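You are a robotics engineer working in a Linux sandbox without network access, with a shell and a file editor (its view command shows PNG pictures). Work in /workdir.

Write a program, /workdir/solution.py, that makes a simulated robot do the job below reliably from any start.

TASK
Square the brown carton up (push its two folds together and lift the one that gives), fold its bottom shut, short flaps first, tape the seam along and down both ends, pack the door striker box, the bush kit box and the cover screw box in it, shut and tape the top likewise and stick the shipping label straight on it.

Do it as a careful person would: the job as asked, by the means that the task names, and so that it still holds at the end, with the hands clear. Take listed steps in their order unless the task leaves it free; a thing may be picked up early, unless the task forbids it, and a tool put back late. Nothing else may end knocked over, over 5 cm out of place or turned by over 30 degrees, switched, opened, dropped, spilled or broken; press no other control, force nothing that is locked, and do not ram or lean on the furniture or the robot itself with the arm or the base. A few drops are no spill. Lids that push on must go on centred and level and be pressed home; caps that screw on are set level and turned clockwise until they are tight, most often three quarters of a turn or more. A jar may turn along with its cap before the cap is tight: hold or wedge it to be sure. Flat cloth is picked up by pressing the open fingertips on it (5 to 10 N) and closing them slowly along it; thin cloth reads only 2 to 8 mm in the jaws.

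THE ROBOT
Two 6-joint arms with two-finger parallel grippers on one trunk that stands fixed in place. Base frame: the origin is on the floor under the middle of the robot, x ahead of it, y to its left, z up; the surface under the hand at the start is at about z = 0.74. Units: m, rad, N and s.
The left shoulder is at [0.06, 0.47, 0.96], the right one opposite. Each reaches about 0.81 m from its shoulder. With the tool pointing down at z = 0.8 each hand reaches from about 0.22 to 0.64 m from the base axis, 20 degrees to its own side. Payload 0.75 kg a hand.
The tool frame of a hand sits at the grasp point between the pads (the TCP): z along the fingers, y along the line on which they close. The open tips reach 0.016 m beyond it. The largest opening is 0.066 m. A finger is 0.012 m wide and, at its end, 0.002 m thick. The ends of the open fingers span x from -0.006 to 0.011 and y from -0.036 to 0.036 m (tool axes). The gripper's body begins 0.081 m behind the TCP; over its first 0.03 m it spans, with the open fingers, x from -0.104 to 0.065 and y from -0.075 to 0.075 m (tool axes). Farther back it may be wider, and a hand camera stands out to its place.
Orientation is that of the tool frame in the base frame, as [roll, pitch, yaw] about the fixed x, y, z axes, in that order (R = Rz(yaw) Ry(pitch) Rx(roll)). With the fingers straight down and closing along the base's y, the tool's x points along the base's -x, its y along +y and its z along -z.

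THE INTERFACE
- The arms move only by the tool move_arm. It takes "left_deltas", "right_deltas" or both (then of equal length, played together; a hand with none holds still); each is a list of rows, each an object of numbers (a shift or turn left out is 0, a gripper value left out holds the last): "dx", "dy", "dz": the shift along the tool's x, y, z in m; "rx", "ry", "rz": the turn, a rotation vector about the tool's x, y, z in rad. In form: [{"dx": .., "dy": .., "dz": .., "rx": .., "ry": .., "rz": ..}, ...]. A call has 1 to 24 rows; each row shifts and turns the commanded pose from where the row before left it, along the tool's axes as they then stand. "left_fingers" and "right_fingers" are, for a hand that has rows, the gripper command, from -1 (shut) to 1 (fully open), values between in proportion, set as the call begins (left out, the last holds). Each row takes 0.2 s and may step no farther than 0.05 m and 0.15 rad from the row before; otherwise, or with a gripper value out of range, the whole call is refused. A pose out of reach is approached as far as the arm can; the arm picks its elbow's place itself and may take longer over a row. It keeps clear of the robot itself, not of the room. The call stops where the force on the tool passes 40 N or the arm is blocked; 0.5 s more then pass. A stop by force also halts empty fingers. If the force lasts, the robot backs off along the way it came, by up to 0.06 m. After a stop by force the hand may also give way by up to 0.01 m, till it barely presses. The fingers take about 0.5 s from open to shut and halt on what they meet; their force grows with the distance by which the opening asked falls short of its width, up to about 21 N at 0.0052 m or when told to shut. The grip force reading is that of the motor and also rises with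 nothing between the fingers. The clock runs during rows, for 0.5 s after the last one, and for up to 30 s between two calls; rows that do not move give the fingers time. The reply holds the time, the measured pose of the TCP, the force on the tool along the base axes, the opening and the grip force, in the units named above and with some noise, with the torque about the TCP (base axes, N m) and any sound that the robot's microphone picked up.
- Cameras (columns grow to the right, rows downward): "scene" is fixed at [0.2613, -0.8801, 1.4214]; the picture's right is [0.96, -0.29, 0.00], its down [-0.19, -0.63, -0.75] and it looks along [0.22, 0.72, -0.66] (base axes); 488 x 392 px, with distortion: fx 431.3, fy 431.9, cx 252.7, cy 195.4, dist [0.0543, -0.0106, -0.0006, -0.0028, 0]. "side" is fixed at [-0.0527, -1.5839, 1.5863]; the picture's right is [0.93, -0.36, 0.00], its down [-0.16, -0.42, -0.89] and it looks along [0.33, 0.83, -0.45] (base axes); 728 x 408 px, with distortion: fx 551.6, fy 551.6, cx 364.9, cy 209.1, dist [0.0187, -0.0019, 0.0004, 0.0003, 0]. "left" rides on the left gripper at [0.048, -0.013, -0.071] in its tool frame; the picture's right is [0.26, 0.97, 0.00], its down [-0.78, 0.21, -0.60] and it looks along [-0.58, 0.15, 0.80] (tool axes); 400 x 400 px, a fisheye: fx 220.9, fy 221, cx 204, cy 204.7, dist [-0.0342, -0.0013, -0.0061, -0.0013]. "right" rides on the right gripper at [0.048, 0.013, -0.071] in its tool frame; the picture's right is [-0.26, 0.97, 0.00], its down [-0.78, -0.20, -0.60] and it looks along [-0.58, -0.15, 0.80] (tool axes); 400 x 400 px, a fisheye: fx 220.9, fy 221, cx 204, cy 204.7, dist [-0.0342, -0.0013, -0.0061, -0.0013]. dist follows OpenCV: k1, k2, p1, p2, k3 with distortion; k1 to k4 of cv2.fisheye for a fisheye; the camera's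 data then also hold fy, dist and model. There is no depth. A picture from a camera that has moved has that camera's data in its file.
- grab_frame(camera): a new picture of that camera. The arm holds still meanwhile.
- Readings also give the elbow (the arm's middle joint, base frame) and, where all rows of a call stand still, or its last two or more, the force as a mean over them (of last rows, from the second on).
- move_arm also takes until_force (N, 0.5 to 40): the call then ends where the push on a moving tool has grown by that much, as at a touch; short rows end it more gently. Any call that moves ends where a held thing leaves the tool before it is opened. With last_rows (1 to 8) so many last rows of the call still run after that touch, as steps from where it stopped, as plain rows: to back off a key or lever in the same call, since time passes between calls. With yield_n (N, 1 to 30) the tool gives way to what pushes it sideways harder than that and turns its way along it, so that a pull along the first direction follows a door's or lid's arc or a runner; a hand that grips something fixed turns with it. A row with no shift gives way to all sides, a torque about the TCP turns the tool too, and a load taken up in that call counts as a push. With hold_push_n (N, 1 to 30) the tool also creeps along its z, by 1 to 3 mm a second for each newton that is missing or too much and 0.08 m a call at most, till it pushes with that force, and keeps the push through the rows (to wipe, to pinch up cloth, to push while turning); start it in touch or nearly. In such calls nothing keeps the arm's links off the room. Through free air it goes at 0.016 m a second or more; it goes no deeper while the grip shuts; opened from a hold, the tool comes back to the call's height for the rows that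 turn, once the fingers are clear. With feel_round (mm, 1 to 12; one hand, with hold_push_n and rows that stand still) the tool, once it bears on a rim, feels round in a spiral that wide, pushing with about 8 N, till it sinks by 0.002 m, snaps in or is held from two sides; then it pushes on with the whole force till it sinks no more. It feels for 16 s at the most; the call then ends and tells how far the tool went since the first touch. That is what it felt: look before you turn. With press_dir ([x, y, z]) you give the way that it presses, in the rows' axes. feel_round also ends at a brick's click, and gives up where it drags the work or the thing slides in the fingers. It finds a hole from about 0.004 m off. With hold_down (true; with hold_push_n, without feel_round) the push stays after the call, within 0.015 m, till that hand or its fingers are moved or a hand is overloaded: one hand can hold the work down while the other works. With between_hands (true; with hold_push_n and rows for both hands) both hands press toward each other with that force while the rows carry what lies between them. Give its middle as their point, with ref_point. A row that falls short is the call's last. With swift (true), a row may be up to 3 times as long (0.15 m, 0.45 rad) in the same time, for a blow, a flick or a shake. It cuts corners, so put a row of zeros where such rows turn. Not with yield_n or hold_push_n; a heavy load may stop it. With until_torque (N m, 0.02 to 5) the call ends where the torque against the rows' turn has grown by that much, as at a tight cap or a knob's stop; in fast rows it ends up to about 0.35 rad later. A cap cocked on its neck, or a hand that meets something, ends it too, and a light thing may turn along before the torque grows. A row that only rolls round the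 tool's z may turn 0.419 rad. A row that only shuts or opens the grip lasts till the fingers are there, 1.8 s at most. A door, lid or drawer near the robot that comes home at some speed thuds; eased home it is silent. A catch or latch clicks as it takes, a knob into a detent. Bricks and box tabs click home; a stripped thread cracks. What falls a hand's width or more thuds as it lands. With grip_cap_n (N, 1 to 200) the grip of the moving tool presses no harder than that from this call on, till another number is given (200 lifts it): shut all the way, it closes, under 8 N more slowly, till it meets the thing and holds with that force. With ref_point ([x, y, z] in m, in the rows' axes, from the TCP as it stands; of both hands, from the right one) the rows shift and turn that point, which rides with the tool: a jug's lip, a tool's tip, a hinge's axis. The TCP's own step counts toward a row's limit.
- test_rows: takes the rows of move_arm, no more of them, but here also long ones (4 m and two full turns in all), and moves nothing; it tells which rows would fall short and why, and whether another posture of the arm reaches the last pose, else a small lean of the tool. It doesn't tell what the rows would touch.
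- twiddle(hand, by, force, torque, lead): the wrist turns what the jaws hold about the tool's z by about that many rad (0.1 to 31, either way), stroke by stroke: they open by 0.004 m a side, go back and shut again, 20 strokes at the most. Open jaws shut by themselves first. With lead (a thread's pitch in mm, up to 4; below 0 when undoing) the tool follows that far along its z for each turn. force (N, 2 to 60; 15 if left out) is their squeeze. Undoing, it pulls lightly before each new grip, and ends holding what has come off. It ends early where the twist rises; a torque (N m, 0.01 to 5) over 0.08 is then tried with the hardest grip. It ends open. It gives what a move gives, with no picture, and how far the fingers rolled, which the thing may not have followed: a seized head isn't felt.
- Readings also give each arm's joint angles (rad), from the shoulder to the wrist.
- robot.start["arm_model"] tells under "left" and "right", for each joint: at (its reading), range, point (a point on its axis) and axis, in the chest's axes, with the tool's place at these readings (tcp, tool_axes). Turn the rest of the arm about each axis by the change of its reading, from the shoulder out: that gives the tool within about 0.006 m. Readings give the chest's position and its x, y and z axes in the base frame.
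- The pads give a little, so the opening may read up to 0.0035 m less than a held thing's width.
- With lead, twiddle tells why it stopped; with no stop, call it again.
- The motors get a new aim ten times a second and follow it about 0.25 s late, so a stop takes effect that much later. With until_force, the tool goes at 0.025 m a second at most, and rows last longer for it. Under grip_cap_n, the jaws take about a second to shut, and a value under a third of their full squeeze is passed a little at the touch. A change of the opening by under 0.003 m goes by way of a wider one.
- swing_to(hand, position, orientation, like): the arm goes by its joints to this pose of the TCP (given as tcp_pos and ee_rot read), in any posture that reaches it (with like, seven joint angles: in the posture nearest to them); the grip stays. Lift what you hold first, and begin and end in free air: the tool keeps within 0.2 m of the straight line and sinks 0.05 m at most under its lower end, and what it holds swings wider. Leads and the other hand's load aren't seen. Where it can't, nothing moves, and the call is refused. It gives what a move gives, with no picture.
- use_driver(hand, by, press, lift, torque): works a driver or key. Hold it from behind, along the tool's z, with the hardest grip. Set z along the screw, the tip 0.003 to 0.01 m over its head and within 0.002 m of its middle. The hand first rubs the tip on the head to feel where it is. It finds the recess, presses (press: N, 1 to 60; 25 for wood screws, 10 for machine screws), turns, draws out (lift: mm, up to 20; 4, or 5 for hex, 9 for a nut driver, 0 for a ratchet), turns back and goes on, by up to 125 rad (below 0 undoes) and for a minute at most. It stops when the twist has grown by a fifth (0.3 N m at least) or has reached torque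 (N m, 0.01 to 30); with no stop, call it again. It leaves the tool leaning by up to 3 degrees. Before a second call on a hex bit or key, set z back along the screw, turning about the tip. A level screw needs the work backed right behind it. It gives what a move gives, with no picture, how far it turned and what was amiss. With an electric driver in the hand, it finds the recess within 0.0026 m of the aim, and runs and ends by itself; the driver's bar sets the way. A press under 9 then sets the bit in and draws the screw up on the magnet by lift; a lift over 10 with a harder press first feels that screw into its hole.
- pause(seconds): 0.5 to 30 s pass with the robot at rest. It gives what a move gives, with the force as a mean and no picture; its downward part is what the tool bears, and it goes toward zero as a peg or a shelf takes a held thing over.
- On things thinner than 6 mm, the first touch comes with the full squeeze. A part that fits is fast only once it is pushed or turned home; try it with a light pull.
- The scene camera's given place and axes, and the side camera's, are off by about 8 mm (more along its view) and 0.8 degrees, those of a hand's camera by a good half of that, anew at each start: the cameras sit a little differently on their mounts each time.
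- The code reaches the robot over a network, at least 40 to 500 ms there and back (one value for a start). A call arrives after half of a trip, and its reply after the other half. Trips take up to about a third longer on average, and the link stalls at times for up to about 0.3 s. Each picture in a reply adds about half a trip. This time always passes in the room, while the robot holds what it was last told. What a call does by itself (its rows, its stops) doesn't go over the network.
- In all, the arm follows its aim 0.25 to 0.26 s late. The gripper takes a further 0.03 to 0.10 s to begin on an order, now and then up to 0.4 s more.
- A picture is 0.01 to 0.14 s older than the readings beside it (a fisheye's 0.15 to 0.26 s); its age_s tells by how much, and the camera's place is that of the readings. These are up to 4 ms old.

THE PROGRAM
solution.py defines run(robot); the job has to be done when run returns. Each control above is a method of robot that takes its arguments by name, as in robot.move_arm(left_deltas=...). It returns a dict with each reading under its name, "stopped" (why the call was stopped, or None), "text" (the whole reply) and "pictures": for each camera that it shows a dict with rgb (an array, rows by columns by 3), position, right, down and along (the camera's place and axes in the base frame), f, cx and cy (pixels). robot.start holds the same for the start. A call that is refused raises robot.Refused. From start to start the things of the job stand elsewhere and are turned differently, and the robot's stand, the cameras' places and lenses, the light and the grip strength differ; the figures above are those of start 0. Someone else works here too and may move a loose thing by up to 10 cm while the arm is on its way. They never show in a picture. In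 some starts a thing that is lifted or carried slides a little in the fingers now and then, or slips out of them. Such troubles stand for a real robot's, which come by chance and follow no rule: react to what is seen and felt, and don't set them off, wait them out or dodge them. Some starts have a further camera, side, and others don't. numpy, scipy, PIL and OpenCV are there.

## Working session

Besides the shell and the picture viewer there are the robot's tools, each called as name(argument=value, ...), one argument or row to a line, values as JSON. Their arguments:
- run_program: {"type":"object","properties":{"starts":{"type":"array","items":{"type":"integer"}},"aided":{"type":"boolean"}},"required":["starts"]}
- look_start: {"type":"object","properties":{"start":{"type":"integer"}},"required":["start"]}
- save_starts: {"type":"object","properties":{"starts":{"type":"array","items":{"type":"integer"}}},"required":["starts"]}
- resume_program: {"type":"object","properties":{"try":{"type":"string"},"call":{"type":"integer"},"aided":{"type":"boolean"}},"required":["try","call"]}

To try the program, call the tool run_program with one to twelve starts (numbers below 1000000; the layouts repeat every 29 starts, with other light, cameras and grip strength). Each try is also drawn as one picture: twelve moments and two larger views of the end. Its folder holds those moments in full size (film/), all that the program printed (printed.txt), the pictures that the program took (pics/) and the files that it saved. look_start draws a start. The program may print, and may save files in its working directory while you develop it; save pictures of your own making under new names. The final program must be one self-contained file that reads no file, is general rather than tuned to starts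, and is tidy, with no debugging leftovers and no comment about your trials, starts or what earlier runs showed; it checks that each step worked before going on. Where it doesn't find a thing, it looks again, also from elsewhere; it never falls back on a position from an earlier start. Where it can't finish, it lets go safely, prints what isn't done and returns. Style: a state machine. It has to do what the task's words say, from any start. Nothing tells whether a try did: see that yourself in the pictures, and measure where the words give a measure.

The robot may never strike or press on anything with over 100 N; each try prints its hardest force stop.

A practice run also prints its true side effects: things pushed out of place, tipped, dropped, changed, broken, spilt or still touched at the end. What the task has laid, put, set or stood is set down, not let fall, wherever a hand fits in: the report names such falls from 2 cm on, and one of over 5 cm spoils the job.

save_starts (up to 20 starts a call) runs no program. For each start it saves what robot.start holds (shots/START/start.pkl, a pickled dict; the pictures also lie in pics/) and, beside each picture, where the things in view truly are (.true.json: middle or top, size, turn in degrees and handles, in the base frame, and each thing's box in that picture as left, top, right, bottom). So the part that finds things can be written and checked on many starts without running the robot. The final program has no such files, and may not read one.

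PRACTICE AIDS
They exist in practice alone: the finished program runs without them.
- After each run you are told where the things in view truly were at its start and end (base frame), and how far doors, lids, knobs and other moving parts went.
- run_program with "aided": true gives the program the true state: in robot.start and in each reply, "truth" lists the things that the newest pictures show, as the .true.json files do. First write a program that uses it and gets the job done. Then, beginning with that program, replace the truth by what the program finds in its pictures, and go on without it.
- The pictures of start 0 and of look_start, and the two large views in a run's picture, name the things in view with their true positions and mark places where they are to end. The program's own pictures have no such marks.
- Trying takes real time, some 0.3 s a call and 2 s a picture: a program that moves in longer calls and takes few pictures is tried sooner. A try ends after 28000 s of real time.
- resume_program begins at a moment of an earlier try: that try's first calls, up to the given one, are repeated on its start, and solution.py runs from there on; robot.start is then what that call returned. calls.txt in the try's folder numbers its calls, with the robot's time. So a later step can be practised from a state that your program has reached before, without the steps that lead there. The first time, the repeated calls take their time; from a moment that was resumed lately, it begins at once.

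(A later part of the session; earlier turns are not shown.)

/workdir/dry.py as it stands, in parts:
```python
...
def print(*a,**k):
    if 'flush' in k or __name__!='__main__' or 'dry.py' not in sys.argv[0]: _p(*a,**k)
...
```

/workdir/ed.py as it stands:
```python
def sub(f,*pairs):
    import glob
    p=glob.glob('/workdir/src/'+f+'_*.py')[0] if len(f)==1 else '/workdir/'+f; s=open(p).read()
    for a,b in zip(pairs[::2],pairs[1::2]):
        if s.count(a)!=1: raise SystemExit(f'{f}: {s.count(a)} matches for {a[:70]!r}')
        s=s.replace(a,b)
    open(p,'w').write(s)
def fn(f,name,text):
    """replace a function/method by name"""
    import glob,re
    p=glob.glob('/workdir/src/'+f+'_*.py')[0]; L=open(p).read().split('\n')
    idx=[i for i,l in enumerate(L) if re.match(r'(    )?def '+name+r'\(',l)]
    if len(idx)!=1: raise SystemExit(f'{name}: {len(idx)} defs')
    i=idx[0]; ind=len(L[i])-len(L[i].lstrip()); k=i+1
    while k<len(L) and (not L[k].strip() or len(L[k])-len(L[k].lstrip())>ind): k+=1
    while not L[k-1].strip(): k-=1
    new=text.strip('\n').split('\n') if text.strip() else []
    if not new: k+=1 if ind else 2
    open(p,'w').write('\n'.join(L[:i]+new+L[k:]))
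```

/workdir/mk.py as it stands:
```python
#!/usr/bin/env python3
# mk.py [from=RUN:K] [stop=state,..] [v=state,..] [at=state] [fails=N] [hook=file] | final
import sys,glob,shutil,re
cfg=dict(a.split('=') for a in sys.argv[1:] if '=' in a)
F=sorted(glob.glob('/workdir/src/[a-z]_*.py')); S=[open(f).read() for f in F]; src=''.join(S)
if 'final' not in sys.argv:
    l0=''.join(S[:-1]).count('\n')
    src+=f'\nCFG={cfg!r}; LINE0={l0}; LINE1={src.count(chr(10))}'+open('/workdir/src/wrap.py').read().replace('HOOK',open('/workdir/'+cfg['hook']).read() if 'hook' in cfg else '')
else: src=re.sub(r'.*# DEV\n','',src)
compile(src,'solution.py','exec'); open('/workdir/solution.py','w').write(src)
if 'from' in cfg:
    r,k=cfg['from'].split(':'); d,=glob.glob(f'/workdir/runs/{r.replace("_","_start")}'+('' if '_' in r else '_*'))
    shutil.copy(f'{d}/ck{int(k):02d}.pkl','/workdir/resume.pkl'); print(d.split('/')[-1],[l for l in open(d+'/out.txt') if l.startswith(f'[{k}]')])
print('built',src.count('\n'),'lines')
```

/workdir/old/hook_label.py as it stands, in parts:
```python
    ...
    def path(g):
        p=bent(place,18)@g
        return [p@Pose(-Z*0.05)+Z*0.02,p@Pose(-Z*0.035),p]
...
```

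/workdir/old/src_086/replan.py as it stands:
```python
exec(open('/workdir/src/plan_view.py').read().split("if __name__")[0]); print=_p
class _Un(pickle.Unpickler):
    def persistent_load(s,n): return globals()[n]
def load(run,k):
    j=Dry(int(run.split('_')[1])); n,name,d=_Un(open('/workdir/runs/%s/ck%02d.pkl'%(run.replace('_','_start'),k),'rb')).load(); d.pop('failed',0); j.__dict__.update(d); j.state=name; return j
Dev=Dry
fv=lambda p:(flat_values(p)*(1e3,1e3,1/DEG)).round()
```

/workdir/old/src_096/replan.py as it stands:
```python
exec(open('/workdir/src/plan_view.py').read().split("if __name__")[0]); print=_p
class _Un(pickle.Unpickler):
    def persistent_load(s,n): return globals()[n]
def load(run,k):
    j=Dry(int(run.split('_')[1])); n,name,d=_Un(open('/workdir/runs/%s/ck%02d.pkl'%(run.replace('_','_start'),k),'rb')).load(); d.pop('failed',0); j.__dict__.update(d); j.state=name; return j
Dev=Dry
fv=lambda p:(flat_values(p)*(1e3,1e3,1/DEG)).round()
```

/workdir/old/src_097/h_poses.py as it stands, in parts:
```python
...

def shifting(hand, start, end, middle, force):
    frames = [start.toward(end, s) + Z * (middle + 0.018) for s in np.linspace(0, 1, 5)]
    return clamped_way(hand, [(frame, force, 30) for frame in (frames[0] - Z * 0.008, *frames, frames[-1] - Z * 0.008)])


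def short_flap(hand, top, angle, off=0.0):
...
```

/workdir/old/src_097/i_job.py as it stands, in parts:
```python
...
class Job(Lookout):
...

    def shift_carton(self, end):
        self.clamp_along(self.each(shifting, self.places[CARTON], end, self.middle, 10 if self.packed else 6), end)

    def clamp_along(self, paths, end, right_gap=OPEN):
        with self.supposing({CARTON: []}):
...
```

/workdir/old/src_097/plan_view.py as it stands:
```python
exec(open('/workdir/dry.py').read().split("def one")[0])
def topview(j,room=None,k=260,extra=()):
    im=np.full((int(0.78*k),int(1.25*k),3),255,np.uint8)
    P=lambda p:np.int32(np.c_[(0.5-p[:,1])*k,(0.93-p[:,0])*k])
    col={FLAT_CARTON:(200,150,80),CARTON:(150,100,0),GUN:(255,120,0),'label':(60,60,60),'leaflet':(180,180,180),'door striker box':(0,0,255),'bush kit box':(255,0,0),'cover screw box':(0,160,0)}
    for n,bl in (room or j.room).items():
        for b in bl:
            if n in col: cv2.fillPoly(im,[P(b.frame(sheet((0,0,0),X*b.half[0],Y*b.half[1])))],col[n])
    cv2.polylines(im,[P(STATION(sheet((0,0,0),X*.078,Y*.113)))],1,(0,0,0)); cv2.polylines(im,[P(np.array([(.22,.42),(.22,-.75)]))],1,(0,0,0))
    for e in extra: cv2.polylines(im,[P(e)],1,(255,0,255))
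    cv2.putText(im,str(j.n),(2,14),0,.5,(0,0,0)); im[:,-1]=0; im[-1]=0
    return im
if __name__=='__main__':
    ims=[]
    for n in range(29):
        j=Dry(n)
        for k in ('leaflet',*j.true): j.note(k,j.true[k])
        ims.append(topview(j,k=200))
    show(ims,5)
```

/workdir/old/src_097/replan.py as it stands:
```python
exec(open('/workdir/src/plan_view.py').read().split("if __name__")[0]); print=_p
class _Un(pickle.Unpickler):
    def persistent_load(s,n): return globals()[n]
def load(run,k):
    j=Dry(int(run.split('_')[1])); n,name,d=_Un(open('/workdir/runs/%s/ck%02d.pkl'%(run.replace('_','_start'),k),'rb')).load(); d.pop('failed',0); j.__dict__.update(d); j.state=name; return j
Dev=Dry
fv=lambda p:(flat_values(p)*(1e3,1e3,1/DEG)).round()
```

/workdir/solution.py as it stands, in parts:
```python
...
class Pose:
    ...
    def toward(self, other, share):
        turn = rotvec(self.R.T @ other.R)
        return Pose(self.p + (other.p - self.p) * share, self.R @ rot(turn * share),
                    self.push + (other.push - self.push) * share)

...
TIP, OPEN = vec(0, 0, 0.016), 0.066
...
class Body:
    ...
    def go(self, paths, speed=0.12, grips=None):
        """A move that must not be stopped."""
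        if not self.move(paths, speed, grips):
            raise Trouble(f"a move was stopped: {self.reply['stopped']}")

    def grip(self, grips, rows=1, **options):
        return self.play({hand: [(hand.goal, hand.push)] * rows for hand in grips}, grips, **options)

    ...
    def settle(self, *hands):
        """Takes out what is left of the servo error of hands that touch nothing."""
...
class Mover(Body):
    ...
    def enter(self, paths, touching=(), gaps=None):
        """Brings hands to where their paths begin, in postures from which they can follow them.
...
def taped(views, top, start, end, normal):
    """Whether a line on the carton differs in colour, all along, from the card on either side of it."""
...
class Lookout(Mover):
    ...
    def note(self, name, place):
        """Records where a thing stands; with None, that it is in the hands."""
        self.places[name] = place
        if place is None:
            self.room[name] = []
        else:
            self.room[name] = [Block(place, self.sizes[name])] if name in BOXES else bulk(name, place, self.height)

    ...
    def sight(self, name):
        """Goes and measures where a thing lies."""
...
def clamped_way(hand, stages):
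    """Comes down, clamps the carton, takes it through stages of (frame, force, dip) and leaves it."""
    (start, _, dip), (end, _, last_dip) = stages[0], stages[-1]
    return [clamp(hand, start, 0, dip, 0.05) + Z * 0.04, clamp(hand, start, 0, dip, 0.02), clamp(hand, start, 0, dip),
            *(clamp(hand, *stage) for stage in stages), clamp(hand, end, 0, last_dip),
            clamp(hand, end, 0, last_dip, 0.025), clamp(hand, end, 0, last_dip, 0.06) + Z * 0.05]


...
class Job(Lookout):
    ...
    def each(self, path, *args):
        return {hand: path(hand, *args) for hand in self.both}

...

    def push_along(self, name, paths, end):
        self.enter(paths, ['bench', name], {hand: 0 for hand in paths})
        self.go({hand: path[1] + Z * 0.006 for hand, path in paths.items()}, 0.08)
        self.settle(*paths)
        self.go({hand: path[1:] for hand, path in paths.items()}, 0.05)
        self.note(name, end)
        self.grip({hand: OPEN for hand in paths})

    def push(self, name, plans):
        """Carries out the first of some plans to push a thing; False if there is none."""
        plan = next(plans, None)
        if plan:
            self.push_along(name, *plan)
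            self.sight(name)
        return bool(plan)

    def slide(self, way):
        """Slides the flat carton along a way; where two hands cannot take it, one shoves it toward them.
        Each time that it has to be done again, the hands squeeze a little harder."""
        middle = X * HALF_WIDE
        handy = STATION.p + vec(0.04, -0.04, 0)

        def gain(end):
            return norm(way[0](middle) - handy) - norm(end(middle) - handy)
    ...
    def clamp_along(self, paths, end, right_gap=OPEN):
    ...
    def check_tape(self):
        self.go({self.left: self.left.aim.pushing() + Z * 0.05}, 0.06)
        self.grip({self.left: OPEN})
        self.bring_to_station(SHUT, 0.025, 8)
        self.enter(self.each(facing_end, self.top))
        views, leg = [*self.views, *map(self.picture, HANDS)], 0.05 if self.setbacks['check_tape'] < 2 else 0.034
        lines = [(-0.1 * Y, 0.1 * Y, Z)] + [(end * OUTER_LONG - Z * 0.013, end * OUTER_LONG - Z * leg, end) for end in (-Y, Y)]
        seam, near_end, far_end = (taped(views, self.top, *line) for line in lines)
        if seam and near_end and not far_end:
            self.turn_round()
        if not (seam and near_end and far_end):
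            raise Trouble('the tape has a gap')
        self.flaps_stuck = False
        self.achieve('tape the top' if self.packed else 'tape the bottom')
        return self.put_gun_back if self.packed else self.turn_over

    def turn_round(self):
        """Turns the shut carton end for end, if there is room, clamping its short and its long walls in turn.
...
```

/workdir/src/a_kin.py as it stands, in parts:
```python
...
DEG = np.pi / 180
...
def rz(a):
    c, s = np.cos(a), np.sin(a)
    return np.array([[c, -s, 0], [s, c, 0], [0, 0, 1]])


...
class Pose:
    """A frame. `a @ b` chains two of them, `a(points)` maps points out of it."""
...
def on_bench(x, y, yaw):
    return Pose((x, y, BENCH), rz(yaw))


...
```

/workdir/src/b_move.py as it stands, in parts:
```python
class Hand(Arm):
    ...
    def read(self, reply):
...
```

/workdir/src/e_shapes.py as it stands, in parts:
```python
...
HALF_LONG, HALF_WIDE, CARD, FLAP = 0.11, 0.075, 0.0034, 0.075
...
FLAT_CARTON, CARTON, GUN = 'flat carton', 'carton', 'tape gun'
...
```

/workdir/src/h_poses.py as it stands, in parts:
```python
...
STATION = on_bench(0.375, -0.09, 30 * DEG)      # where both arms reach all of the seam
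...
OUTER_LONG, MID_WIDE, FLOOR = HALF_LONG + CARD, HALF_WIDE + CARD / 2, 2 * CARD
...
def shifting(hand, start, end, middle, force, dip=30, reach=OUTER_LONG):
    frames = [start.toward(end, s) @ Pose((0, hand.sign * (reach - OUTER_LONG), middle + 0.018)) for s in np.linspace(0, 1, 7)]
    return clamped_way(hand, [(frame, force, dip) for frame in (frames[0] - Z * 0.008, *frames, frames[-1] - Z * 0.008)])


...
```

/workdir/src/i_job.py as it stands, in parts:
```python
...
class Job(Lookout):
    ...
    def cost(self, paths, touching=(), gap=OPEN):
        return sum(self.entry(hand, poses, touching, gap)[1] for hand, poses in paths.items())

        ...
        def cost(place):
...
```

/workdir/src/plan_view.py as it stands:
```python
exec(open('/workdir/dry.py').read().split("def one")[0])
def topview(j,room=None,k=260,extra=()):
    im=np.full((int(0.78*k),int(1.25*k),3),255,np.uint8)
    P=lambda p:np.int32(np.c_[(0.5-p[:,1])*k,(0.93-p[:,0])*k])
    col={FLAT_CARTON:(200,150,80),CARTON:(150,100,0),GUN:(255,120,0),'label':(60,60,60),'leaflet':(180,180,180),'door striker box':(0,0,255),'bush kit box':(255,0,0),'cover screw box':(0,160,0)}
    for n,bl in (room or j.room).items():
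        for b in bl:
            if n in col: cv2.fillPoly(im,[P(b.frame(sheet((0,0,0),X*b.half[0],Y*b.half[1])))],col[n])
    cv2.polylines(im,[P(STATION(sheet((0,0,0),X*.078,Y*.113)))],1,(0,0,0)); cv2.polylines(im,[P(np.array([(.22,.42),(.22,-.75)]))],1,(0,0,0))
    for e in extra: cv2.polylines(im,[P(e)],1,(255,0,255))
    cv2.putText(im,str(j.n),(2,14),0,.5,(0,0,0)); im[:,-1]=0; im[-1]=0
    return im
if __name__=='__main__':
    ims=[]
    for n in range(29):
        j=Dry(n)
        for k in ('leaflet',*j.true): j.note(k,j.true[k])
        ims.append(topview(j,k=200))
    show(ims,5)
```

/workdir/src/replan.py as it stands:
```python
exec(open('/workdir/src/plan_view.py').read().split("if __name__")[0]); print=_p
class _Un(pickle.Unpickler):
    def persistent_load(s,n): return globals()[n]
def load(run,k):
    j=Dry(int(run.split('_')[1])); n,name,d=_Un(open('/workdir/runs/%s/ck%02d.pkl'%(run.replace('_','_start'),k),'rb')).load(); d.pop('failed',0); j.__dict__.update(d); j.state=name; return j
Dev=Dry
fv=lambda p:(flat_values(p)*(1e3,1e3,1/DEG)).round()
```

resume_program(
  try="097_start68",
  call=384,
  aided=true,
)

```text
start 68: the program ran to its end; ended at 644 s after 44 calls; force stops 0; side effects: none; picture: runs/106_start68/film.png
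truly, at the start (base frame, m): brown carton middle [0.377, -0.143, 0.742], turned -95.0 degrees; door striker box middle [0.345, 0.22, 0.761], turned -132.0 degrees; brown carton inside top [0.333, -0.139, 0.818], turned -95.0 degrees; bush kit box middle [0.414, 0.053, 0.758], turned 33.0 degrees; cover screw box middle [0.561, 0.041, 0.755], turned -4.0 degrees; shipping label middle [0.648, 0.117, 0.815], turned -89.0 degrees; brown carton left wall middle [0.38, -0.108, 0.748], turned to 2.0 degrees (shut 90.0, open 0.0); brown carton left top flap middle [0.465, -0.115, 0.748], turned to 0.0 degrees (shut 90.0, open 0.0); brown carton front top flap middle [0.466, -0.15, 0.742], turned to 0.0 degrees (shut 90.0, open 0.0); brown carton left bottom flap middle [0.295, -0.101, 0.748], turned to 0.0 degrees (shut 90.0, open 0.0); brown carton front bottom flap middle [0.289, -0.136, 0.742], turned to 0.0 degrees (shut 90.0, open 0.0); brown carton back wall middle [0.365, -0.292, 0.751], turned to 178.0 degrees (shut 90.0, open 0.0); brown carton back top flap middle [0.453, -0.3, 0.751], turned to 0.0 degrees (shut 90.0, open 0.0); brown carton back bottom flap middle [0.276, -0.285, 0.751], turned to 0.0 degrees (shut 90.0, open 0.0); brown carton right wall middle [0.362, -0.328, 0.744], turned to 2.0 degrees (shut 90.0, open 0.0); brown carton right top flap middle [0.447, -0.335, 0.744], turned to -0.0 degrees (shut 90.0, open 0.0)
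truly, at the end (base frame, m): brown carton middle [0.298, -0.107, 0.866], turned -43.0 degrees; door striker box middle [0.345, 0.22, 0.761], turned -132.0 degrees; brown carton inside top [0.35, -0.05, 0.911], turned -43.0 degrees; bush kit box middle [0.482, 0.26, 0.758], turned -82.0 degrees; cover screw box middle [0.52, 0.136, 0.755], turned -90.0 degrees; shipping label middle [0.648, 0.117, 0.815], turned -89.0 degrees; brown carton left bottom flap middle [0.297, -0.003, 0.913], turned to 89.9 degrees (shut 90.0, open 0.0); brown carton right bottom flap middle [0.407, -0.101, 0.913], turned to 89.9 degrees (shut 90.0, open 0.0); brown carton left wall middle [0.269, 0.024, 0.866], turned to 87.7 degrees (shut 90.0, open 0.0); brown carton right wall middle [0.434, -0.128, 0.866], turned to 87.7 degrees (shut 90.0, open 0.0); brown carton back bottom flap middle [0.38, -0.026, 0.917], turned to 90.2 degrees (shut 90.0, open 0.0); brown carton front bottom flap middle [0.323, -0.079, 0.917], turned to 90.1 degrees (shut 90.0, open 0.0); brown carton back wall middle [0.406, 0.002, 0.866], turned to 92.3 degrees (shut 90.0, open 0.0); brown carton left top flap middle [0.27, 0.023, 0.782], turned to 1.3 degrees (shut 90.0, open 0.0); brown carton right top flap middle [0.434, -0.128, 0.782], turned to -0.0 degrees (shut 90.0, open 0.0); brown carton back top flap middle [0.406, 0.002, 0.778], turned to -0.0 degrees (shut 90.0, open 0.0)
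truly, parts that move: brown carton left wall turns from 90 (shut) to 0 (open) degrees: 2 at the start, 2 to 87.7 on the way, 87.7 at the end; brown carton left top flap turns from 90 (shut) to 0 (open) degrees: 0 at the start, 0 to 1.3 on the way, 1.3 at the end; brown carton front top flap turns from 90 (shut) to 0 (open) degrees: 0 at the start, 0 to 1.5 on the way, 1 at the end; brown carton left bottom flap turns from 90 (shut) to 0 (open) degrees: 0 at the start, 0 to 90 on the way, 89.9 at the end; brown carton front bottom flap turns from 90 (shut) to 0 (open) degrees: 0 at the start, 0 to 90.1 on the way, 90.1 at the end; brown carton back wall turns from 90 (shut) to 0 (open) degrees: 178 at the start, 92.3 to 178 on the way, 92.3 at the end; brown carton back top flap turns from 90 (shut) to 0 (open) degrees: 0 at the start, -0.7 to 0 on the way, -0 at the end; brown carton back bottom flap turns from 90 (shut) to 0 (open) degrees: 0 at the start, 0 to 90.3 on the way, 90.2 at the end
```

```bash
cd /workdir && cat runs/106_start68/out.txt | cut -c1-200
```

```text
[23] check_tape #384 t598 r0
  #393 carton True (375,-90) 30.1 op92 (90,90,90,90) | T yaw-60 tilt90 bbf=90.3 fbf=90.1 ftf=1.1 in[0.375,-0.089,0.911] lbf=90 ltf=1.3 lw=87.7 rbf=90 rw=87.7
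   taped 21 53 58
   taped 21 27 30
   taped 21 0 1
  #415 carton True (351,-51) 47.6 op92 (90,90,90,90) | T yaw-43 tilt90 bbf=90.2 fbf=90.1 in[0.35,-0.05,0.911] lbf=89.9 ltf=1.3 lw=87.7 rbf=89.9 rw=87.7
check_tape: the work is out of reach
   at Trouble [('check_tape', 731), ('turn_round', 746), ('shift_carton', 414)]
  #421 T yaw-43 tilt90 bbf=90.2 fbf=90.1 in[0.35,-0.05,0.911] lbf=89.9 ltf=1.3 lw=87.7 rbf=89.9 rw=87.7
[24] trouble #421
[25] recover #421 t638 r34
[26] take_gun #426 t644 r37
  #428 T yaw-43 tilt90 bbf=90.2 fbf=90.1 in[0.35,-0.05,0.911] lbf=89.9 ltf=1.3 lw=87.7 rbf=89.9 rw=87.7
END t644 r38 left: 7
```

```bash
cd /workdir && export OMP_NUM_THREADS=1 OPENBLAS_NUM_THREADS=1 && cat > /tmp/t.py <<'E'
import sys; sys.argv=['x']
exec(open('/workdir/src/replan.py').read())
J=[load(*a) for a in (('097_68',23),('097_100',32))]
def c(j,a,b,dip,r): return ''.join('-' if x>20 else str(min(9,int(x))) for x in [j.cost({h:shifting(h,a,b,j.middle,6,dip,r)}) for h in j.both])
for j in J: j.room[CARTON]=[]
for x,y in ((0.35,-0.05),(0.34,-0.03),(0.33,0.0),(0.35,0.0)):
  for dip in (50,60,70):
    for yaw in (45,52,58):
      P=on_bench(x,y,yaw*DEG); A=Pose(R=rz(-np.pi/2))
      print(x,y,dip,yaw,*[[c(j,STATION,P,dip,OUTER_LONG),c(j,P@A,Pose(STATION.p,rz(60*DEG)),dip,HALF_WIDE+CARD),c(j,Pose(STATION.p,rz(-30*DEG)),STATION,dip,OUTER_LONG)] for j in J])
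E
python3 /tmp/t.py
```

```text
0.35 -0.05 50 45 ['10', '--', '32'] ['-0', '--', '22']
0.35 -0.05 50 52 ['21', '9-', '32'] ['-1', '--', '22']
0.35 -0.05 50 58 ['3-', '9-', '32'] ['-3', '--', '22']
0.35 -0.05 60 45 ['10', '--', '11'] ['-0', '--', '22']
0.35 -0.05 60 52 ['10', '2-', '11'] ['-1', '--', '22']
0.35 -0.05 60 58 ['12', '1-', '11'] ['-1', '--', '22']
0.35 -0.05 70 45 ['00', '--', '11'] ['20', '--', '11']
0.35 -0.05 70 52 ['10', '1-', '11'] ['-0', '--', '11']
0.35 -0.05 70 58 ['11', '1-', '11'] ['-1', '--', '11']
0.34 -0.03 50 45 ['10', '9-', '32'] ['-0', '--', '22']
0.34 -0.03 50 52 ['21', '9-', '32'] ['-1', '--', '22']
0.34 -0.03 50 58 ['3-', '9-', '32'] ['-3', '--', '22']
0.34 -0.03 60 45 ['10', '2-', '11'] ['-0', '--', '22']
0.34 -0.03 60 52 ['10', '2-', '11'] ['-1', '--', '22']
0.34 -0.03 60 58 ['12', '1-', '11'] ['-1', '--', '22']
0.34 -0.03 70 45 ['10', '1-', '11'] ['-0', '--', '11']
0.34 -0.03 70 52 ['10', '1-', '11'] ['-0', '--', '11']
0.34 -0.03 70 58 ['11', '1-', '11'] ['-1', '--', '11']
0.33 0.0 50 45 ['10', '9-', '32'] ['-0', '--', '22']
0.33 0.0 50 52 ['21', '9-', '32'] ['-1', '--', '22']
0.33 0.0 50 58 ['3-', '9-', '32'] ['--', '--', '22']
0.33 0.0 60 45 ['10', '3-', '11'] ['-0', '--', '22']
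0.33 0.0 60 52 ['11', '2-', '11'] ['-1', '--', '22']
0.33 0.0 60 58 ['1-', '1-', '11'] ['-2', '--', '22']
0.33 0.0 70 45 ['10', '1-', '11'] ['-0', '--', '11']
0.33 0.0 70 52 ['10', '1-', '11'] ['-1', '--', '11']
0.33 0.0 70 58 ['12', '1-', '11'] ['-1', '--', '11']
0.35 0.0 50 45 ['10', '9-', '32'] ['-1', '--', '22']
0.35 0.0 50 52 ['23', '9-', '32'] ['-2', '--', '22']
0.35 0.0 50 58 ['3-', '9-', '32'] ['--', '--', '22']
0.35 0.0 60 45 ['10', '3-', '11'] ['-0', '--', '22']
0.35 0.0 60 52 ['12', '2-', '11'] ['-1', '--', '22']
0.35 0.0 60 58 ['1-', '2-', '11'] ['--', '--', '22']
0.35 0.0 70 45 ['10', '1-', '11'] ['20', '--', '11']
0.35 0.0 70 52 ['11', '1-', '11'] ['-1', '--', '11']
0.35 0.0 70 58 ['1-', '1-', '11'] ['-2', '--', '11']
```

```bash
cd /workdir && python3 - <<'E'
from ed import *
fn('h','shifting','''
def shifting(hand, start, end, middle, force):
    frames = [start.toward(end, s) + Z * (middle + 0.018) for s in np.linspace(0, 1, 5)]
    return clamped_way(hand, [(frame, force, 30) for frame in (frames[0] - Z * 0.008, *frames, frames[-1] - Z * 0.008)])
''')
fn('i','shift_carton','''
    def shift_carton(self, end):
        self.clamp_along(self.each(shifting, self.places[CARTON], end, self.middle, 10 if self.packed else 6), end)
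''')
fn('i','turn_round','')
sub('i',"""        seam, near_end, far_end = (taped(views, self.top, *line) for line in lines)
        if seam and near_end and not far_end:
            self.turn_round()
        if not (seam and near_end and far_end):
""","""        if not all([taped(views, self.top, *line) for line in lines]):
""")
fn('i','push_along','')
fn('i','push','''
    def push(self, name, plans):
        """Carries out the first of some plans to push a thing; False if there is none."""
        paths, end = next(plans, (None, None))
        if paths is None:
            return False
        self.enter(paths, ['bench', name], {hand: 0 for hand in paths})
        self.go({hand: path[1] + Z * 0.006 for hand, path in paths.items()}, 0.08)
        self.settle(*paths)
        self.go({hand: path[1:] for hand, path in paths.items()}, 0.05)
        self.note(name, end)
        self.grip({hand: OPEN for hand in paths})
        self.sight(name)
        return True
''')
E
./mk.py final; grep -n "DEV\|print(" solution.py; awk 'length>140' solution.py | wc -l; python3 -m pyflakes solution.py 2>&1 | head; sed -n 1,60p solution.py
```

```text
built 2441 lines
497:    def footprint(self):
510:        return self.distance(block.footprint(), ('bench', *but))
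1636:        zone = [bulk(FLAT_CARTON, place)[0].footprint() for place in way] + [Block(STATION, (0.2, 0.33, 0.1)).footprint()]
1637:        zone += [Block(STATION.toward(self.packing_place, s), (0.2, 0.29, 0.1)).footprint() for s in (0.5, 1)]
1677:            ground = block.footprint()
1729:            return min(self.room.space(block, [name]), 0.025) + min(self.room['label'][0].distance(block.footprint()), 0.08) \
1756:        overhang = 0.006 - self.room['label'][1].distance(Block(place, size).footprint())
2274:            if not self.park(waiting, Block(carton, (0.2, 0.29, 0.1)).footprint()):
2427:            print(f'{name}: {trouble}')
2437:        print(f"Not done: {', '.join(self.goals)}." if self.goals else 'The job is done.')
2
python3.13: No module named pyflakes
"""Squares, tapes, packs, shuts and labels a carton with two arms. `Job`, at the end, is the state machine."""
from collections import Counter
from contextlib import contextmanager, suppress
from itertools import chain, groupby, product

import cv2
import numpy as np
from scipy.optimize import least_squares
from scipy.spatial.transform import Rotation

LEFT, RIGHT = HANDS = ('left', 'right')
X, Y, Z = np.eye(3)
DEG = np.pi / 180
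BENCH = 0.74


class Trouble(Exception):
    """A step did not come out as it has to."""


# ---------------------------------------------------------------- geometry

def vec(*v):
    return np.array(v, float)


def first(items):
    return items[0]


def norm(v):
    return float(np.linalg.norm(v))


def unit(v):
    return np.asarray(v, float) / norm(v)


def wrap(a, period=2 * np.pi):
    return (a + period / 2) % period - period / 2


def rot(v):
    return Rotation.from_rotvec(v).as_matrix()


def rotvec(R):
    return Rotation.from_matrix(R).as_rotvec()


def rx(a):
    c, s = np.cos(a), np.sin(a)
    return np.array([[1, 0, 0], [0, c, -s], [0, s, c]])


def ry(a):
    c, s = np.cos(a), np.sin(a)
    return np.array([[c, 0, s], [0, 1, 0], [-s, 0, c]])
```

run_program(
  starts=[116,118,119,120,122,123,125,126,132,133,138,143],
)

```text
start 116: the program ran to its end; ended at 1123 s after 639 calls; force stops 0; side effects: none; picture: runs/107_start116/film.png
truly, at the start (base frame, m): brown carton middle [0.421, -0.168, 0.742], turned -70.0 degrees; door striker box middle [0.302, 0.037, 0.761], turned -89.0 degrees; brown carton inside top [0.379, -0.183, 0.818], turned -70.0 degrees; bush kit box middle [0.442, 0.157, 0.758], turned 55.0 degrees; cover screw box middle [0.448, 0.008, 0.755], turned 100.0 degrees; shipping label middle [0.594, -0.036, 0.815], turned -75.0 degrees; brown carton back wall middle [0.471, -0.31, 0.751], turned to 178.0 degrees (shut 90.0, open 0.0); brown carton back bottom flap middle [0.387, -0.339, 0.751], turned to 0.0 degrees (shut 90.0, open 0.0); brown carton front bottom flap middle [0.337, -0.198, 0.742], turned to 0.0 degrees (shut 90.0, open 0.0); brown carton left bottom flap middle [0.329,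 -0.164, 0.748], turned to 0.0 degrees (shut 90.0, open 0.0); brown carton left wall middle [0.409, -0.135, 0.748], turned to 2.0 degrees (shut 90.0, open 0.0); brown carton right bottom flap middle [0.402, -0.371, 0.744], turned to -0.0 degrees (shut 90.0, open 0.0); brown carton right wall middle [0.483, -0.343, 0.744], turned to 2.0 degrees (shut 90.0, open 0.0); brown carton back top flap middle [0.555, -0.28, 0.751], turned to 0.0 degrees (shut 90.0, open 0.0); brown carton front top flap middle [0.504, -0.139, 0.742], turned to 0.0 degrees (shut 90.0, open 0.0); brown carton left top flap middle [0.489, -0.107, 0.748], turned to 0.0 degrees (shut 90.0, open 0.0)
truly, at the end (base frame, m): brown carton middle [0.424, -0.047, 0.792], turned -55.0 degrees; door striker box middle [0.41, -0.136, 0.768], turned 34.0 degrees; brown carton inside top [0.361, -0.09, 0.748], turned -55.0 degrees; bush kit box middle [0.358, -0.026, 0.765], turned 35.0 degrees; cover screw box middle [0.391, -0.074, 0.758], turned -146.0 degrees; shipping label middle [0.39, -0.066, 0.845], turned -147.0 degrees
truly, parts that move: brown carton back wall turns from 90 (shut) to 0 (open) degrees: 178 at the start, 50.5 to 178 on the way, 91.3 at the end; brown carton back bottom flap turns from 90 (shut) to 0 (open) degrees: 0 at the start, 0 to 90.3 on the way, 90 at the end; brown carton front bottom flap turns from 90 (shut) to 0 (open) degrees: 0 at the start, -0.9 to 90.3 on the way, 90 at the end; brown carton left bottom flap turns from 90 (shut) to 0 (open) degrees: 0 at the start, 0 to 126.3 on the way, 89.7 at the end; brown carton left wall turns from 90 (shut) to 0 (open) degrees: 2 at the start, 2 to 129.5 on the way, 88.7 at the end; brown carton right bottom flap turns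 from 90 (shut) to 0 (open) degrees: -0 at the start, -0 to 126.8 on the way, 89.7 at the end; brown carton right wall turns from 90 (shut) to 0 (open) degrees: 2 at the start, 2 to 129.5 on the way, 88.7 at the end; brown carton back top flap turns from 90 (shut) to 0 (open) degrees: 0 at the start, -1 to 90.3 on the way, 89.8 at the end
The job is done.

start 118: the program ran to its end; ended at 1118 s after 666 calls; force stops 0; side effects: none; picture: runs/107_start118/film.png
truly, at the start (base frame, m): brown carton middle [0.352, -0.196, 0.742], turned -97.0 degrees; door striker box middle [0.319, 0.141, 0.761], turned 40.0 degrees; brown carton inside top [0.307, -0.191, 0.818], turned -97.0 degrees; bush kit box middle [0.297, 0.02, 0.758], turned 54.0 degrees; cover screw box middle [0.431, 0.047, 0.755], turned -76.0 degrees; shipping label middle [0.579, 0.089, 0.815], turned -100.0 degrees; brown carton left wall middle [0.356, -0.161, 0.748], turned to 2.0 degrees (shut 90.0, open 0.0); brown carton left bottom flap middle [0.272, -0.151, 0.748], turned to 0.0 degrees (shut 90.0, open 0.0); brown carton left top flap middle [0.44, -0.172, 0.748], turned to 0.0 degrees (shut 90.0, open 0.0); brown carton front bottom flap middle [0.264, -0.185, 0.742], turned to 0.0 degrees (shut 90.0, open 0.0); label feeder middle [0.611, 0.083, 0.777], turned -100.0 degrees; brown carton front top flap middle [0.44, -0.208, 0.742], turned to 0.0 degrees (shut 90.0, open 0.0); brown carton back bottom flap middle [0.244, -0.334, 0.751], turned to 0.0 degrees (shut 90.0, open 0.0); brown carton back wall middle [0.333, -0.345, 0.751], turned to 178.0 degrees (shut 90.0, open 0.0); brown carton right bottom flap middle [0.244, -0.369, 0.744], turned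 to -0.0 degrees (shut 90.0, open 0.0); brown carton back top flap middle [0.421, -0.356, 0.751], turned to 0.0 degrees (shut 90.0, open 0.0)
truly, at the end (base frame, m): brown carton middle [0.449, -0.039, 0.792], turned -61.0 degrees; door striker box middle [0.422, -0.13, 0.768], turned 29.0 degrees; brown carton inside top [0.382, -0.077, 0.748], turned -61.0 degrees; bush kit box middle [0.38, -0.006, 0.765], turned -152.0 degrees; cover screw box middle [0.412, -0.065, 0.758], turned 28.0 degrees; shipping label middle [0.415, -0.056, 0.845], turned -153.0 degrees; red tape gun middle [0.432, -0.566, 0.769], turned 10.0 degrees
truly, parts that move: brown carton left wall turns from 90 (shut) to 0 (open) degrees: 2 at the start, 2 to 130.4 on the way, 88 at the end; brown carton left bottom flap turns from 90 (shut) to 0 (open) degrees: 0 at the start, 0 to 125.5 on the way, 89.7 at the end; brown carton left top flap turns from 90 (shut) to 0 (open) degrees: 0 at the start, 0 to 126.1 on the way, 90 at the end; brown carton front bottom flap turns from 90 (shut) to 0 (open) degrees: 0 at the start, 0 to 90.3 on the way, 90 at the end; brown carton front top flap turns from 90 (shut) to 0 (open) degrees: 0 at the start, -0.4 to 90.3 on the way, 90.3 at the end; brown carton back bottom flap turns from 90 (shut) to 0 (open) degrees: 0 at the start, 0 to 90.3 on the way, 90 at the end; brown carton back wall turns from 90 (shut) to 0 (open) degrees: 178 at the start, 49.6 to 178 on the way, 92 at the end; brown carton right bottom flap turns from 90 (shut) to 0 (open) degrees: -0 at the start, -0 to 127 on the way, 89.7 at the end
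make_room: the left arm was stopped on its way
The job is done.

start 119: the program ran to its end; ended at 1141 s after 608 calls; force stops 0; side effects: none; picture: runs/107_start119/film.png
truly, at the start (base frame, m): brown carton middle [0.35, -0.185, 0.742], turned -99.0 degrees; door striker box middle [0.355, 0.272, 0.761], turned 19.0 degrees; brown carton inside top [0.306, -0.177, 0.818], turned -99.0 degrees; bush kit box middle [0.442, 0.128, 0.758], turned -56.0 degrees; cover screw box middle [0.325, 0.024, 0.755], turned -62.0 degrees; shipping label middle [0.552, 0.192, 0.815], turned -113.0 degrees; label feeder middle [0.582, 0.179, 0.777], turned -113.0 degrees; brown carton left wall middle [0.356, -0.15, 0.748], turned to 2.0 degrees (shut 90.0, open 0.0); brown carton left top flap middle [0.44, -0.164, 0.748], turned to 0.0 degrees (shut 90.0, open 0.0); brown carton front top flap middle [0.438, -0.199, 0.742], turned to 0.0 degrees (shut 90.0, open 0.0); brown carton back wall middle [0.326, -0.333, 0.751], turned to 178.0 degrees (shut 90.0, open 0.0); brown carton left bottom flap middle [0.272, -0.136, 0.748], turned to 0.0 degrees (shut 90.0, open 0.0); brown carton front bottom flap middle [0.262, -0.17, 0.742], turned to 0.0 degrees (shut 90.0, open 0.0); brown carton back top flap middle [0.413, -0.347, 0.751], turned to 0.0 degrees (shut 90.0, open 0.0); brown carton back bottom flap middle [0.238, -0.318, 0.751], turned to 0.0 degrees (shut 90.0, open 0.0); brown carton right wall middle [0.32, -0.367, 0.744], turned to 2.0 degrees (shut 90.0, open 0.0)
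truly, at the end (base frame, m): brown carton middle [0.444, -0.041, 0.792], turned -62.0 degrees; door striker box middle [0.416, -0.129, 0.768], turned -151.0 degrees; brown carton inside top [0.377, -0.077, 0.748], turned -62.0 degrees; bush kit box middle [0.371, -0.01, 0.765], turned 29.0 degrees; cover screw box middle [0.407, -0.063, 0.758], turned -151.0 degrees; shipping label middle [0.414, -0.06, 0.845], turned -153.0 degrees
truly, parts that move: brown carton left wall turns from 90 (shut) to 0 (open) degrees: 2 at the start, 2 to 129.1 on the way, 87.6 at the end; brown carton left top flap turns from 90 (shut) to 0 (open) degrees: 0 at the start, 0 to 124.4 on the way, 90 at the end; brown carton front top flap turns from 90 (shut) to 0 (open) degrees: 0 at the start, -0.6 to 90.3 on the way, 90.3 at the end; brown carton back wall turns from 90 (shut) to 0 (open) degrees: 178 at the start, 50.9 to 178 on the way, 92.4 at the end; brown carton left bottom flap turns from 90 (shut) to 0 (open) degrees: 0 at the start, 0 to 127.2 on the way, 89.7 at the end; brown carton front bottom flap turns from 90 (shut) to 0 (open) degrees: 0 at the start, 0 to 90.3 on the way, 90 at the end; brown carton back top flap turns from 90 (shut) to 0 (open) degrees: 0 at the start, -1.2 to 90.1 on the way, 89.6 at the end; brown carton back bottom flap turns from 90 (shut) to 0 (open) degrees: 0 at the start, -0.6 to 90.3 on the way, 90 at the end
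The job is done.

start 120: the program ran to its end; ended at 1063 s after 608 calls; force stops 0; side effects: bush kit box was let fall 2 cm into its place; picture: runs/107_start120/film.png
truly, at the start (base frame, m): brown carton middle [0.381, -0.057, 0.742], turned -4.0 degrees; door striker box middle [0.364, 0.204, 0.761], turned -123.0 degrees; brown carton inside top [0.378, -0.101, 0.818], turned -4.0 degrees; bush kit box middle [0.53, 0.183, 0.758], turned 144.0 degrees; cover screw box middle [0.484, 0.34, 0.755], turned 58.0 degrees; shipping label middle [0.653, 0.192, 0.815], turned -103.0 degrees; brown carton left bottom flap middle [0.34, -0.139, 0.748], turned to 0.0 degrees (shut 90.0, open 0.0); brown carton left wall middle [0.346, -0.054, 0.748], turned to 2.0 degrees (shut 90.0, open 0.0); brown carton front bottom flap middle [0.375, -0.146, 0.742], turned to 0.0 degrees (shut 90.0, open 0.0); brown carton left top flap middle [0.352, 0.03, 0.748], turned to 0.0 degrees (shut 90.0, open 0.0); brown carton front top flap middle [0.387, 0.032, 0.742], turned to 0.0 degrees (shut 90.0, open 0.0); brown carton back bottom flap middle [0.525, -0.156, 0.751], turned to 0.0 degrees (shut 90.0, open 0.0); brown carton back wall middle [0.531, -0.067, 0.751], turned to 178.0 degrees (shut 90.0, open 0.0); brown carton right bottom flap middle [0.56, -0.154, 0.744], turned to -0.0 degrees (shut 90.0, open 0.0); brown carton back top flap middle [0.537, 0.021, 0.751], turned to 0.0 degrees (shut 90.0, open 0.0); brown carton right top flap middle [0.572, 0.015, 0.744], turned to -0.0 degrees (shut 90.0, open 0.0)
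truly, at the end (base frame, m): brown carton middle [0.435, -0.048, 0.792], turned -57.0 degrees; door striker box middle [0.417, -0.144, 0.768], turned 32.0 degrees; brown carton inside top [0.371, -0.089, 0.748], turned -57.0 degrees; bush kit box middle [0.365, -0.024, 0.765], turned -145.0 degrees; cover screw box middle [0.4, -0.077, 0.758], turned 34.0 degrees; shipping label middle [0.402, -0.068, 0.845], turned -148.0 degrees
truly, parts that move: brown carton left bottom flap turns from 90 (shut) to 0 (open) degrees: 0 at the start, 0 to 126.4 on the way, 89.7 at the end; brown carton left wall turns from 90 (shut) to 0 (open) degrees: 2 at the start, 2 to 128.9 on the way, 88.4 at the end; brown carton front bottom flap turns from 90 (shut) to 0 (open) degrees: 0 at the start, 0 to 90.3 on the way, 90 at the end; brown carton left top flap turns from 90 (shut) to 0 (open) degrees: 0 at the start, 0 to 124.7 on the way, 90 at the end; brown carton front top flap turns from 90 (shut) to 0 (open) degrees: 0 at the start, 0 to 90.3 on the way, 90.3 at the end; brown carton back bottom flap turns from 90 (shut) to 0 (open) degrees: 0 at the start, 0 to 90.3 on the way, 90 at the end; brown carton back wall turns from 90 (shut) to 0 (open) degrees: 178 at the start, 51.1 to 178 on the way, 91.6 at the end; brown carton right bottom flap turns from 90 (shut) to 0 (open) degrees: -0 at the start, -0.1 to 127.2 on the way, 89.7 at the end
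The job is done.

start 122: the program ran to its end; ended at 1170 s after 717 calls; force stops 0; side effects: none; picture: runs/107_start122/film.png
truly, at the start (base frame, m): brown carton middle [0.44, -0.125, 0.742], turned -90.0 degrees; door striker box middle [0.448, 0.115, 0.761], turned -111.0 degrees; brown carton inside top [0.395, -0.125, 0.818], turned -90.0 degrees; bush kit box middle [0.497, 0.229, 0.758], turned 11.0 degrees; cover screw box middle [0.334, 0.223, 0.755], turned -104.0 degrees; shipping label middle [0.588, 0.13, 0.815], turned -90.0 degrees; brown carton front bottom flap middle [0.351, -0.125, 0.742], turned to 0.0 degrees (shut 90.0, open 0.0); brown carton left bottom flap middle [0.355, -0.09, 0.748], turned to 0.0 degrees (shut 90.0, open 0.0); brown carton left wall middle [0.44, -0.09, 0.748], turned to 2.0 degrees (shut 90.0, open 0.0); brown carton back bottom flap middle [0.351, -0.275, 0.751], turned to 0.0 degrees (shut 90.0, open 0.0); brown carton back wall middle [0.44, -0.275, 0.751], turned to 178.0 degrees (shut 90.0, open 0.0); brown carton right bottom flap middle [0.355, -0.31, 0.744], turned to -0.0 degrees (shut 90.0, open 0.0); brown carton right wall middle [0.44, -0.31, 0.744], turned to 2.0 degrees (shut 90.0, open 0.0); brown carton front top flap middle [0.529, -0.125, 0.742], turned to 0.0 degrees (shut 90.0, open 0.0); brown carton left top flap middle [0.525, -0.09, 0.748], turned to 0.0 degrees (shut 90.0, open 0.0); brown carton back top flap middle [0.529, -0.275, 0.751], turned to 0.0 degrees (shut 90.0, open 0.0)
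truly, at the end (base frame, m): brown carton middle [0.438, -0.044, 0.792], turned -59.0 degrees; door striker box middle [0.415, -0.132, 0.768], turned 31.0 degrees; brown carton inside top [0.372, -0.083, 0.748], turned -59.0 degrees; bush kit box middle [0.369, -0.015, 0.765], turned 32.0 degrees; cover screw box middle [0.398, -0.069, 0.758], turned 31.0 degrees; shipping label middle [0.405, -0.063, 0.845], turned -151.0 degrees; brown carton right top flap middle [0.41, -0.148, 0.839], turned to 89.9 degrees (shut 90.0, open 0.0); brown carton back top flap middle [0.339, -0.104, 0.844], turned to 89.2 degrees (shut 90.0, open 0.0); brown carton back wall middle [0.306, -0.124, 0.792], turned to 90.5 degrees (shut 90.0, open 0.0); brown carton right wall middle [0.429, -0.18, 0.792], turned to 89.5 degrees (shut 90.0, open 0.0); red tape gun middle [0.483, -0.515, 0.769], turned 10.0 degrees; brown carton front top flap middle [0.405, -0.064, 0.843], turned to 90.2 degrees (shut 90.0, open 0.0)
truly, parts that move: brown carton front bottom flap turns from 90 (shut) to 0 (open) degrees: 0 at the start, -1.5 to 90.3 on the way, 90 at the end; brown carton left bottom flap turns from 90 (shut) to 0 (open) degrees: 0 at the start, 0 to 126.9 on the way, 89.7 at the end; brown carton left wall turns from 90 (shut) to 0 (open) degrees: 2 at the start, 2 to 128.8 on the way, 89.5 at the end; brown carton back bottom flap turns from 90 (shut) to 0 (open) degrees: 0 at the start, -1.5 to 90.3 on the way, 90 at the end; brown carton back wall turns from 90 (shut) to 0 (open) degrees: 178 at the start, 51.2 to 178 on the way, 90.5 at the end; brown carton right bottom flap turns from 90 (shut) to 0 (open) degrees: -0 at the start, -0 to 124.3 on the way, 89.7 at the end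; brown carton right wall turns from 90 (shut) to 0 (open) degrees: 2 at the start, 2 to 128.8 on the way, 89.5 at the end; brown carton front top flap turns from 90 (shut) to 0 (open) degrees: 0 at the start, -0.1 to 90.3 on the way, 90.2 at the end
check_tape: the tape has a gap
The job is done.

start 123: the program ran to its end; ended at 1622 s after 918 calls; force stops 0; side effects: none; picture: runs/107_start123/film.png
truly, at the start (base frame, m): brown carton middle [0.511, -0.05, 0.742], turned -91.0 degrees; door striker box middle [0.326, 0.18, 0.761], turned 179.0 degrees; brown carton inside top [0.467, -0.049, 0.818], turned -91.0 degrees; bush kit box middle [0.449, 0.121, 0.758], turned 2.0 degrees; cover screw box middle [0.612, 0.145, 0.755], turned -166.0 degrees; shipping label middle [0.541, 0.253, 0.815], turned -77.0 degrees; brown carton back bottom flap middle [0.42, -0.198, 0.751], turned to 0.0 degrees (shut 90.0, open 0.0); brown carton front bottom flap middle [0.423, -0.048, 0.742], turned to 0.0 degrees (shut 90.0, open 0.0); brown carton left bottom flap middle [0.427, -0.013, 0.748], turned to 0.0 degrees (shut 90.0, open 0.0); brown carton right bottom flap middle [0.423, -0.233, 0.744], turned to -0.0 degrees (shut 90.0, open 0.0); brown carton back wall middle [0.508, -0.2, 0.751], turned to 178.0 degrees (shut 90.0, open 0.0); brown carton left wall middle [0.512, -0.015, 0.748], turned to 2.0 degrees (shut 90.0, open 0.0); brown carton right wall middle [0.508, -0.235, 0.744], turned to 2.0 degrees (shut 90.0, open 0.0); label feeder middle [0.573, 0.261, 0.777], turned -77.0 degrees; brown carton back top flap middle [0.597, -0.201, 0.751], turned to 0.0 degrees (shut 90.0, open 0.0); brown carton front top flap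 middle [0.6, -0.051, 0.742], turned to 0.0 degrees (shut 90.0, open 0.0)
truly, at the end (base frame, m): brown carton middle [0.437, -0.046, 0.792], turned -61.0 degrees; door striker box middle [0.411, -0.138, 0.768], turned -150.0 degrees; brown carton inside top [0.37, -0.084, 0.748], turned -61.0 degrees; bush kit box middle [0.368, -0.02, 0.765], turned -151.0 degrees; cover screw box middle [0.397, -0.07, 0.758], turned -150.0 degrees; shipping label middle [0.541, 0.253, 0.815], turned -77.0 degrees; brown carton right top flap middle [0.407, -0.151, 0.839], turned to 89.7 degrees (shut 90.0, open 0.0); brown carton back top flap middle [0.34, -0.108, 0.845], turned to 87.2 degrees (shut 90.0, open 0.0); brown carton right wall middle [0.427, -0.184, 0.792], turned to 87.4 degrees (shut 90.0, open 0.0); brown carton back wall middle [0.307, -0.127, 0.792], turned to 92.6 degrees (shut 90.0, open 0.0); brown carton front top flap middle [0.404, -0.065, 0.843], turned to 90.0 degrees (shut 90.0, open 0.0)
truly, parts that move: brown carton back bottom flap turns from 90 (shut) to 0 (open) degrees: 0 at the start, -0.3 to 90.3 on the way, 90 at the end; brown carton front bottom flap turns from 90 (shut) to 0 (open) degrees: 0 at the start, -0.8 to 90.3 on the way, 90 at the end; brown carton left bottom flap turns from 90 (shut) to 0 (open) degrees: 0 at the start, 0 to 127.4 on the way, 89.7 at the end; brown carton right bottom flap turns from 90 (shut) to 0 (open) degrees: -0 at the start, -0 to 126.3 on the way, 89.7 at the end; brown carton back wall turns from 90 (shut) to 0 (open) degrees: 178 at the start, 50 to 178 on the way, 92.6 at the end; brown carton left wall turns from 90 (shut) to 0 (open) degrees: 2 at the start, 2 to 130 on the way, 87.4 at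 the end; brown carton right wall turns from 90 (shut) to 0 (open) degrees: 2 at the start, 2 to 130 on the way, 87.4 at the end; brown carton back top flap turns from 90 (shut) to 0 (open) degrees: 0 at the start, -2 to 90.3 on the way, 87.2 at the end
take_gun: the tape gun sits askew in the fingers
check_tape: the tape has a gap
check_tape: the tape has a gap
tape_far_end: the tape gun sits askew in the fingers
check_tape: the tape has a gap
tape_seam: the tape does not run on along the seam
check_tape: the tape has a gap
Not done: tape the top, put the tape gun back, stick the label on.

start 125: the program ran to its end; ended at 1131 s after 600 calls; force stops 0; side effects: none; picture: runs/107_start125/film.png
truly, at the start (base frame, m): brown carton middle [0.402, -0.14, 0.742], turned -85.0 degrees; door striker box middle [0.343, 0.218, 0.761], turned 108.0 degrees; brown carton inside top [0.358, -0.144, 0.818], turned -85.0 degrees; bush kit box middle [0.407, 0.068, 0.758], turned 161.0 degrees; cover screw box middle [0.487, 0.19, 0.755], turned -140.0 degrees; shipping label middle [0.575, 0.057, 0.815], turned -123.0 degrees; brown carton back wall middle [0.416, -0.289, 0.751], turned to 178.0 degrees (shut 90.0, open 0.0); brown carton back bottom flap middle [0.327, -0.297, 0.751], turned to 0.0 degrees (shut 90.0, open 0.0); brown carton right wall middle [0.419, -0.325, 0.744], turned to 2.0 degrees (shut 90.0, open 0.0); brown carton back top flap middle [0.504, -0.282, 0.751], turned to 0.0 degrees (shut 90.0, open 0.0); brown carton left wall middle [0.399, -0.105, 0.748], turned to 2.0 degrees (shut 90.0, open 0.0); brown carton front bottom flap middle [0.314, -0.148, 0.742], turned to 0.0 degrees (shut 90.0, open 0.0); brown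 carton right bottom flap middle [0.334, -0.332, 0.744], turned to -0.0 degrees (shut 90.0, open 0.0); brown carton left bottom flap middle [0.315, -0.113, 0.748], turned to 0.0 degrees (shut 90.0, open 0.0); brown carton front top flap middle [0.491, -0.132, 0.742], turned to 0.0 degrees (shut 90.0, open 0.0); brown carton right top flap middle [0.503, -0.317, 0.744], turned to -0.0 degrees (shut 90.0, open 0.0)
truly, at the end (base frame, m): brown carton middle [0.434, -0.053, 0.792], turned -59.0 degrees; door striker box middle [0.409, -0.151, 0.768], turned -146.0 degrees; brown carton inside top [0.368, -0.093, 0.748], turned -59.0 degrees; bush kit box middle [0.361, -0.025, 0.765], turned -148.0 degrees; cover screw box middle [0.396, -0.077, 0.758], turned 32.0 degrees; shipping label middle [0.403, -0.073, 0.845], turned -151.0 degrees
truly, parts that move: brown carton back wall turns from 90 (shut) to 0 (open) degrees: 178 at the start, 51.5 to 178 on the way, 92.5 at the end; brown carton back bottom flap turns from 90 (shut) to 0 (open) degrees: 0 at the start, -0.3 to 90.3 on the way, 90 at the end; brown carton right wall turns from 90 (shut) to 0 (open) degrees: 2 at the start, 2 to 128.5 on the way, 87.5 at the end; brown carton back top flap turns from 90 (shut) to 0 (open) degrees: 0 at the start, -0.4 to 90.3 on the way, 89.7 at the end; brown carton left wall turns from 90 (shut) to 0 (open) degrees: 2 at the start, 2 to 128.5 on the way, 87.5 at the end; brown carton front bottom flap turns from 90 (shut) to 0 (open) degrees: 0 at the start, 0 to 90.3 on the way, 90 at the end; brown carton right bottom flap turns from 90 (shut) to 0 (open) degrees: -0 at the start, -0 to 126.9 on the way, 89.7 at the end; brown carton left bottom flap turns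 from 90 (shut) to 0 (open) degrees: 0 at the start, 0 to 127.2 on the way, 89.7 at the end
The job is done.

start 126: the program ran to its end; ended at 1023 s after 621 calls; force stops 0; side effects: none; picture: runs/107_start126/film.png
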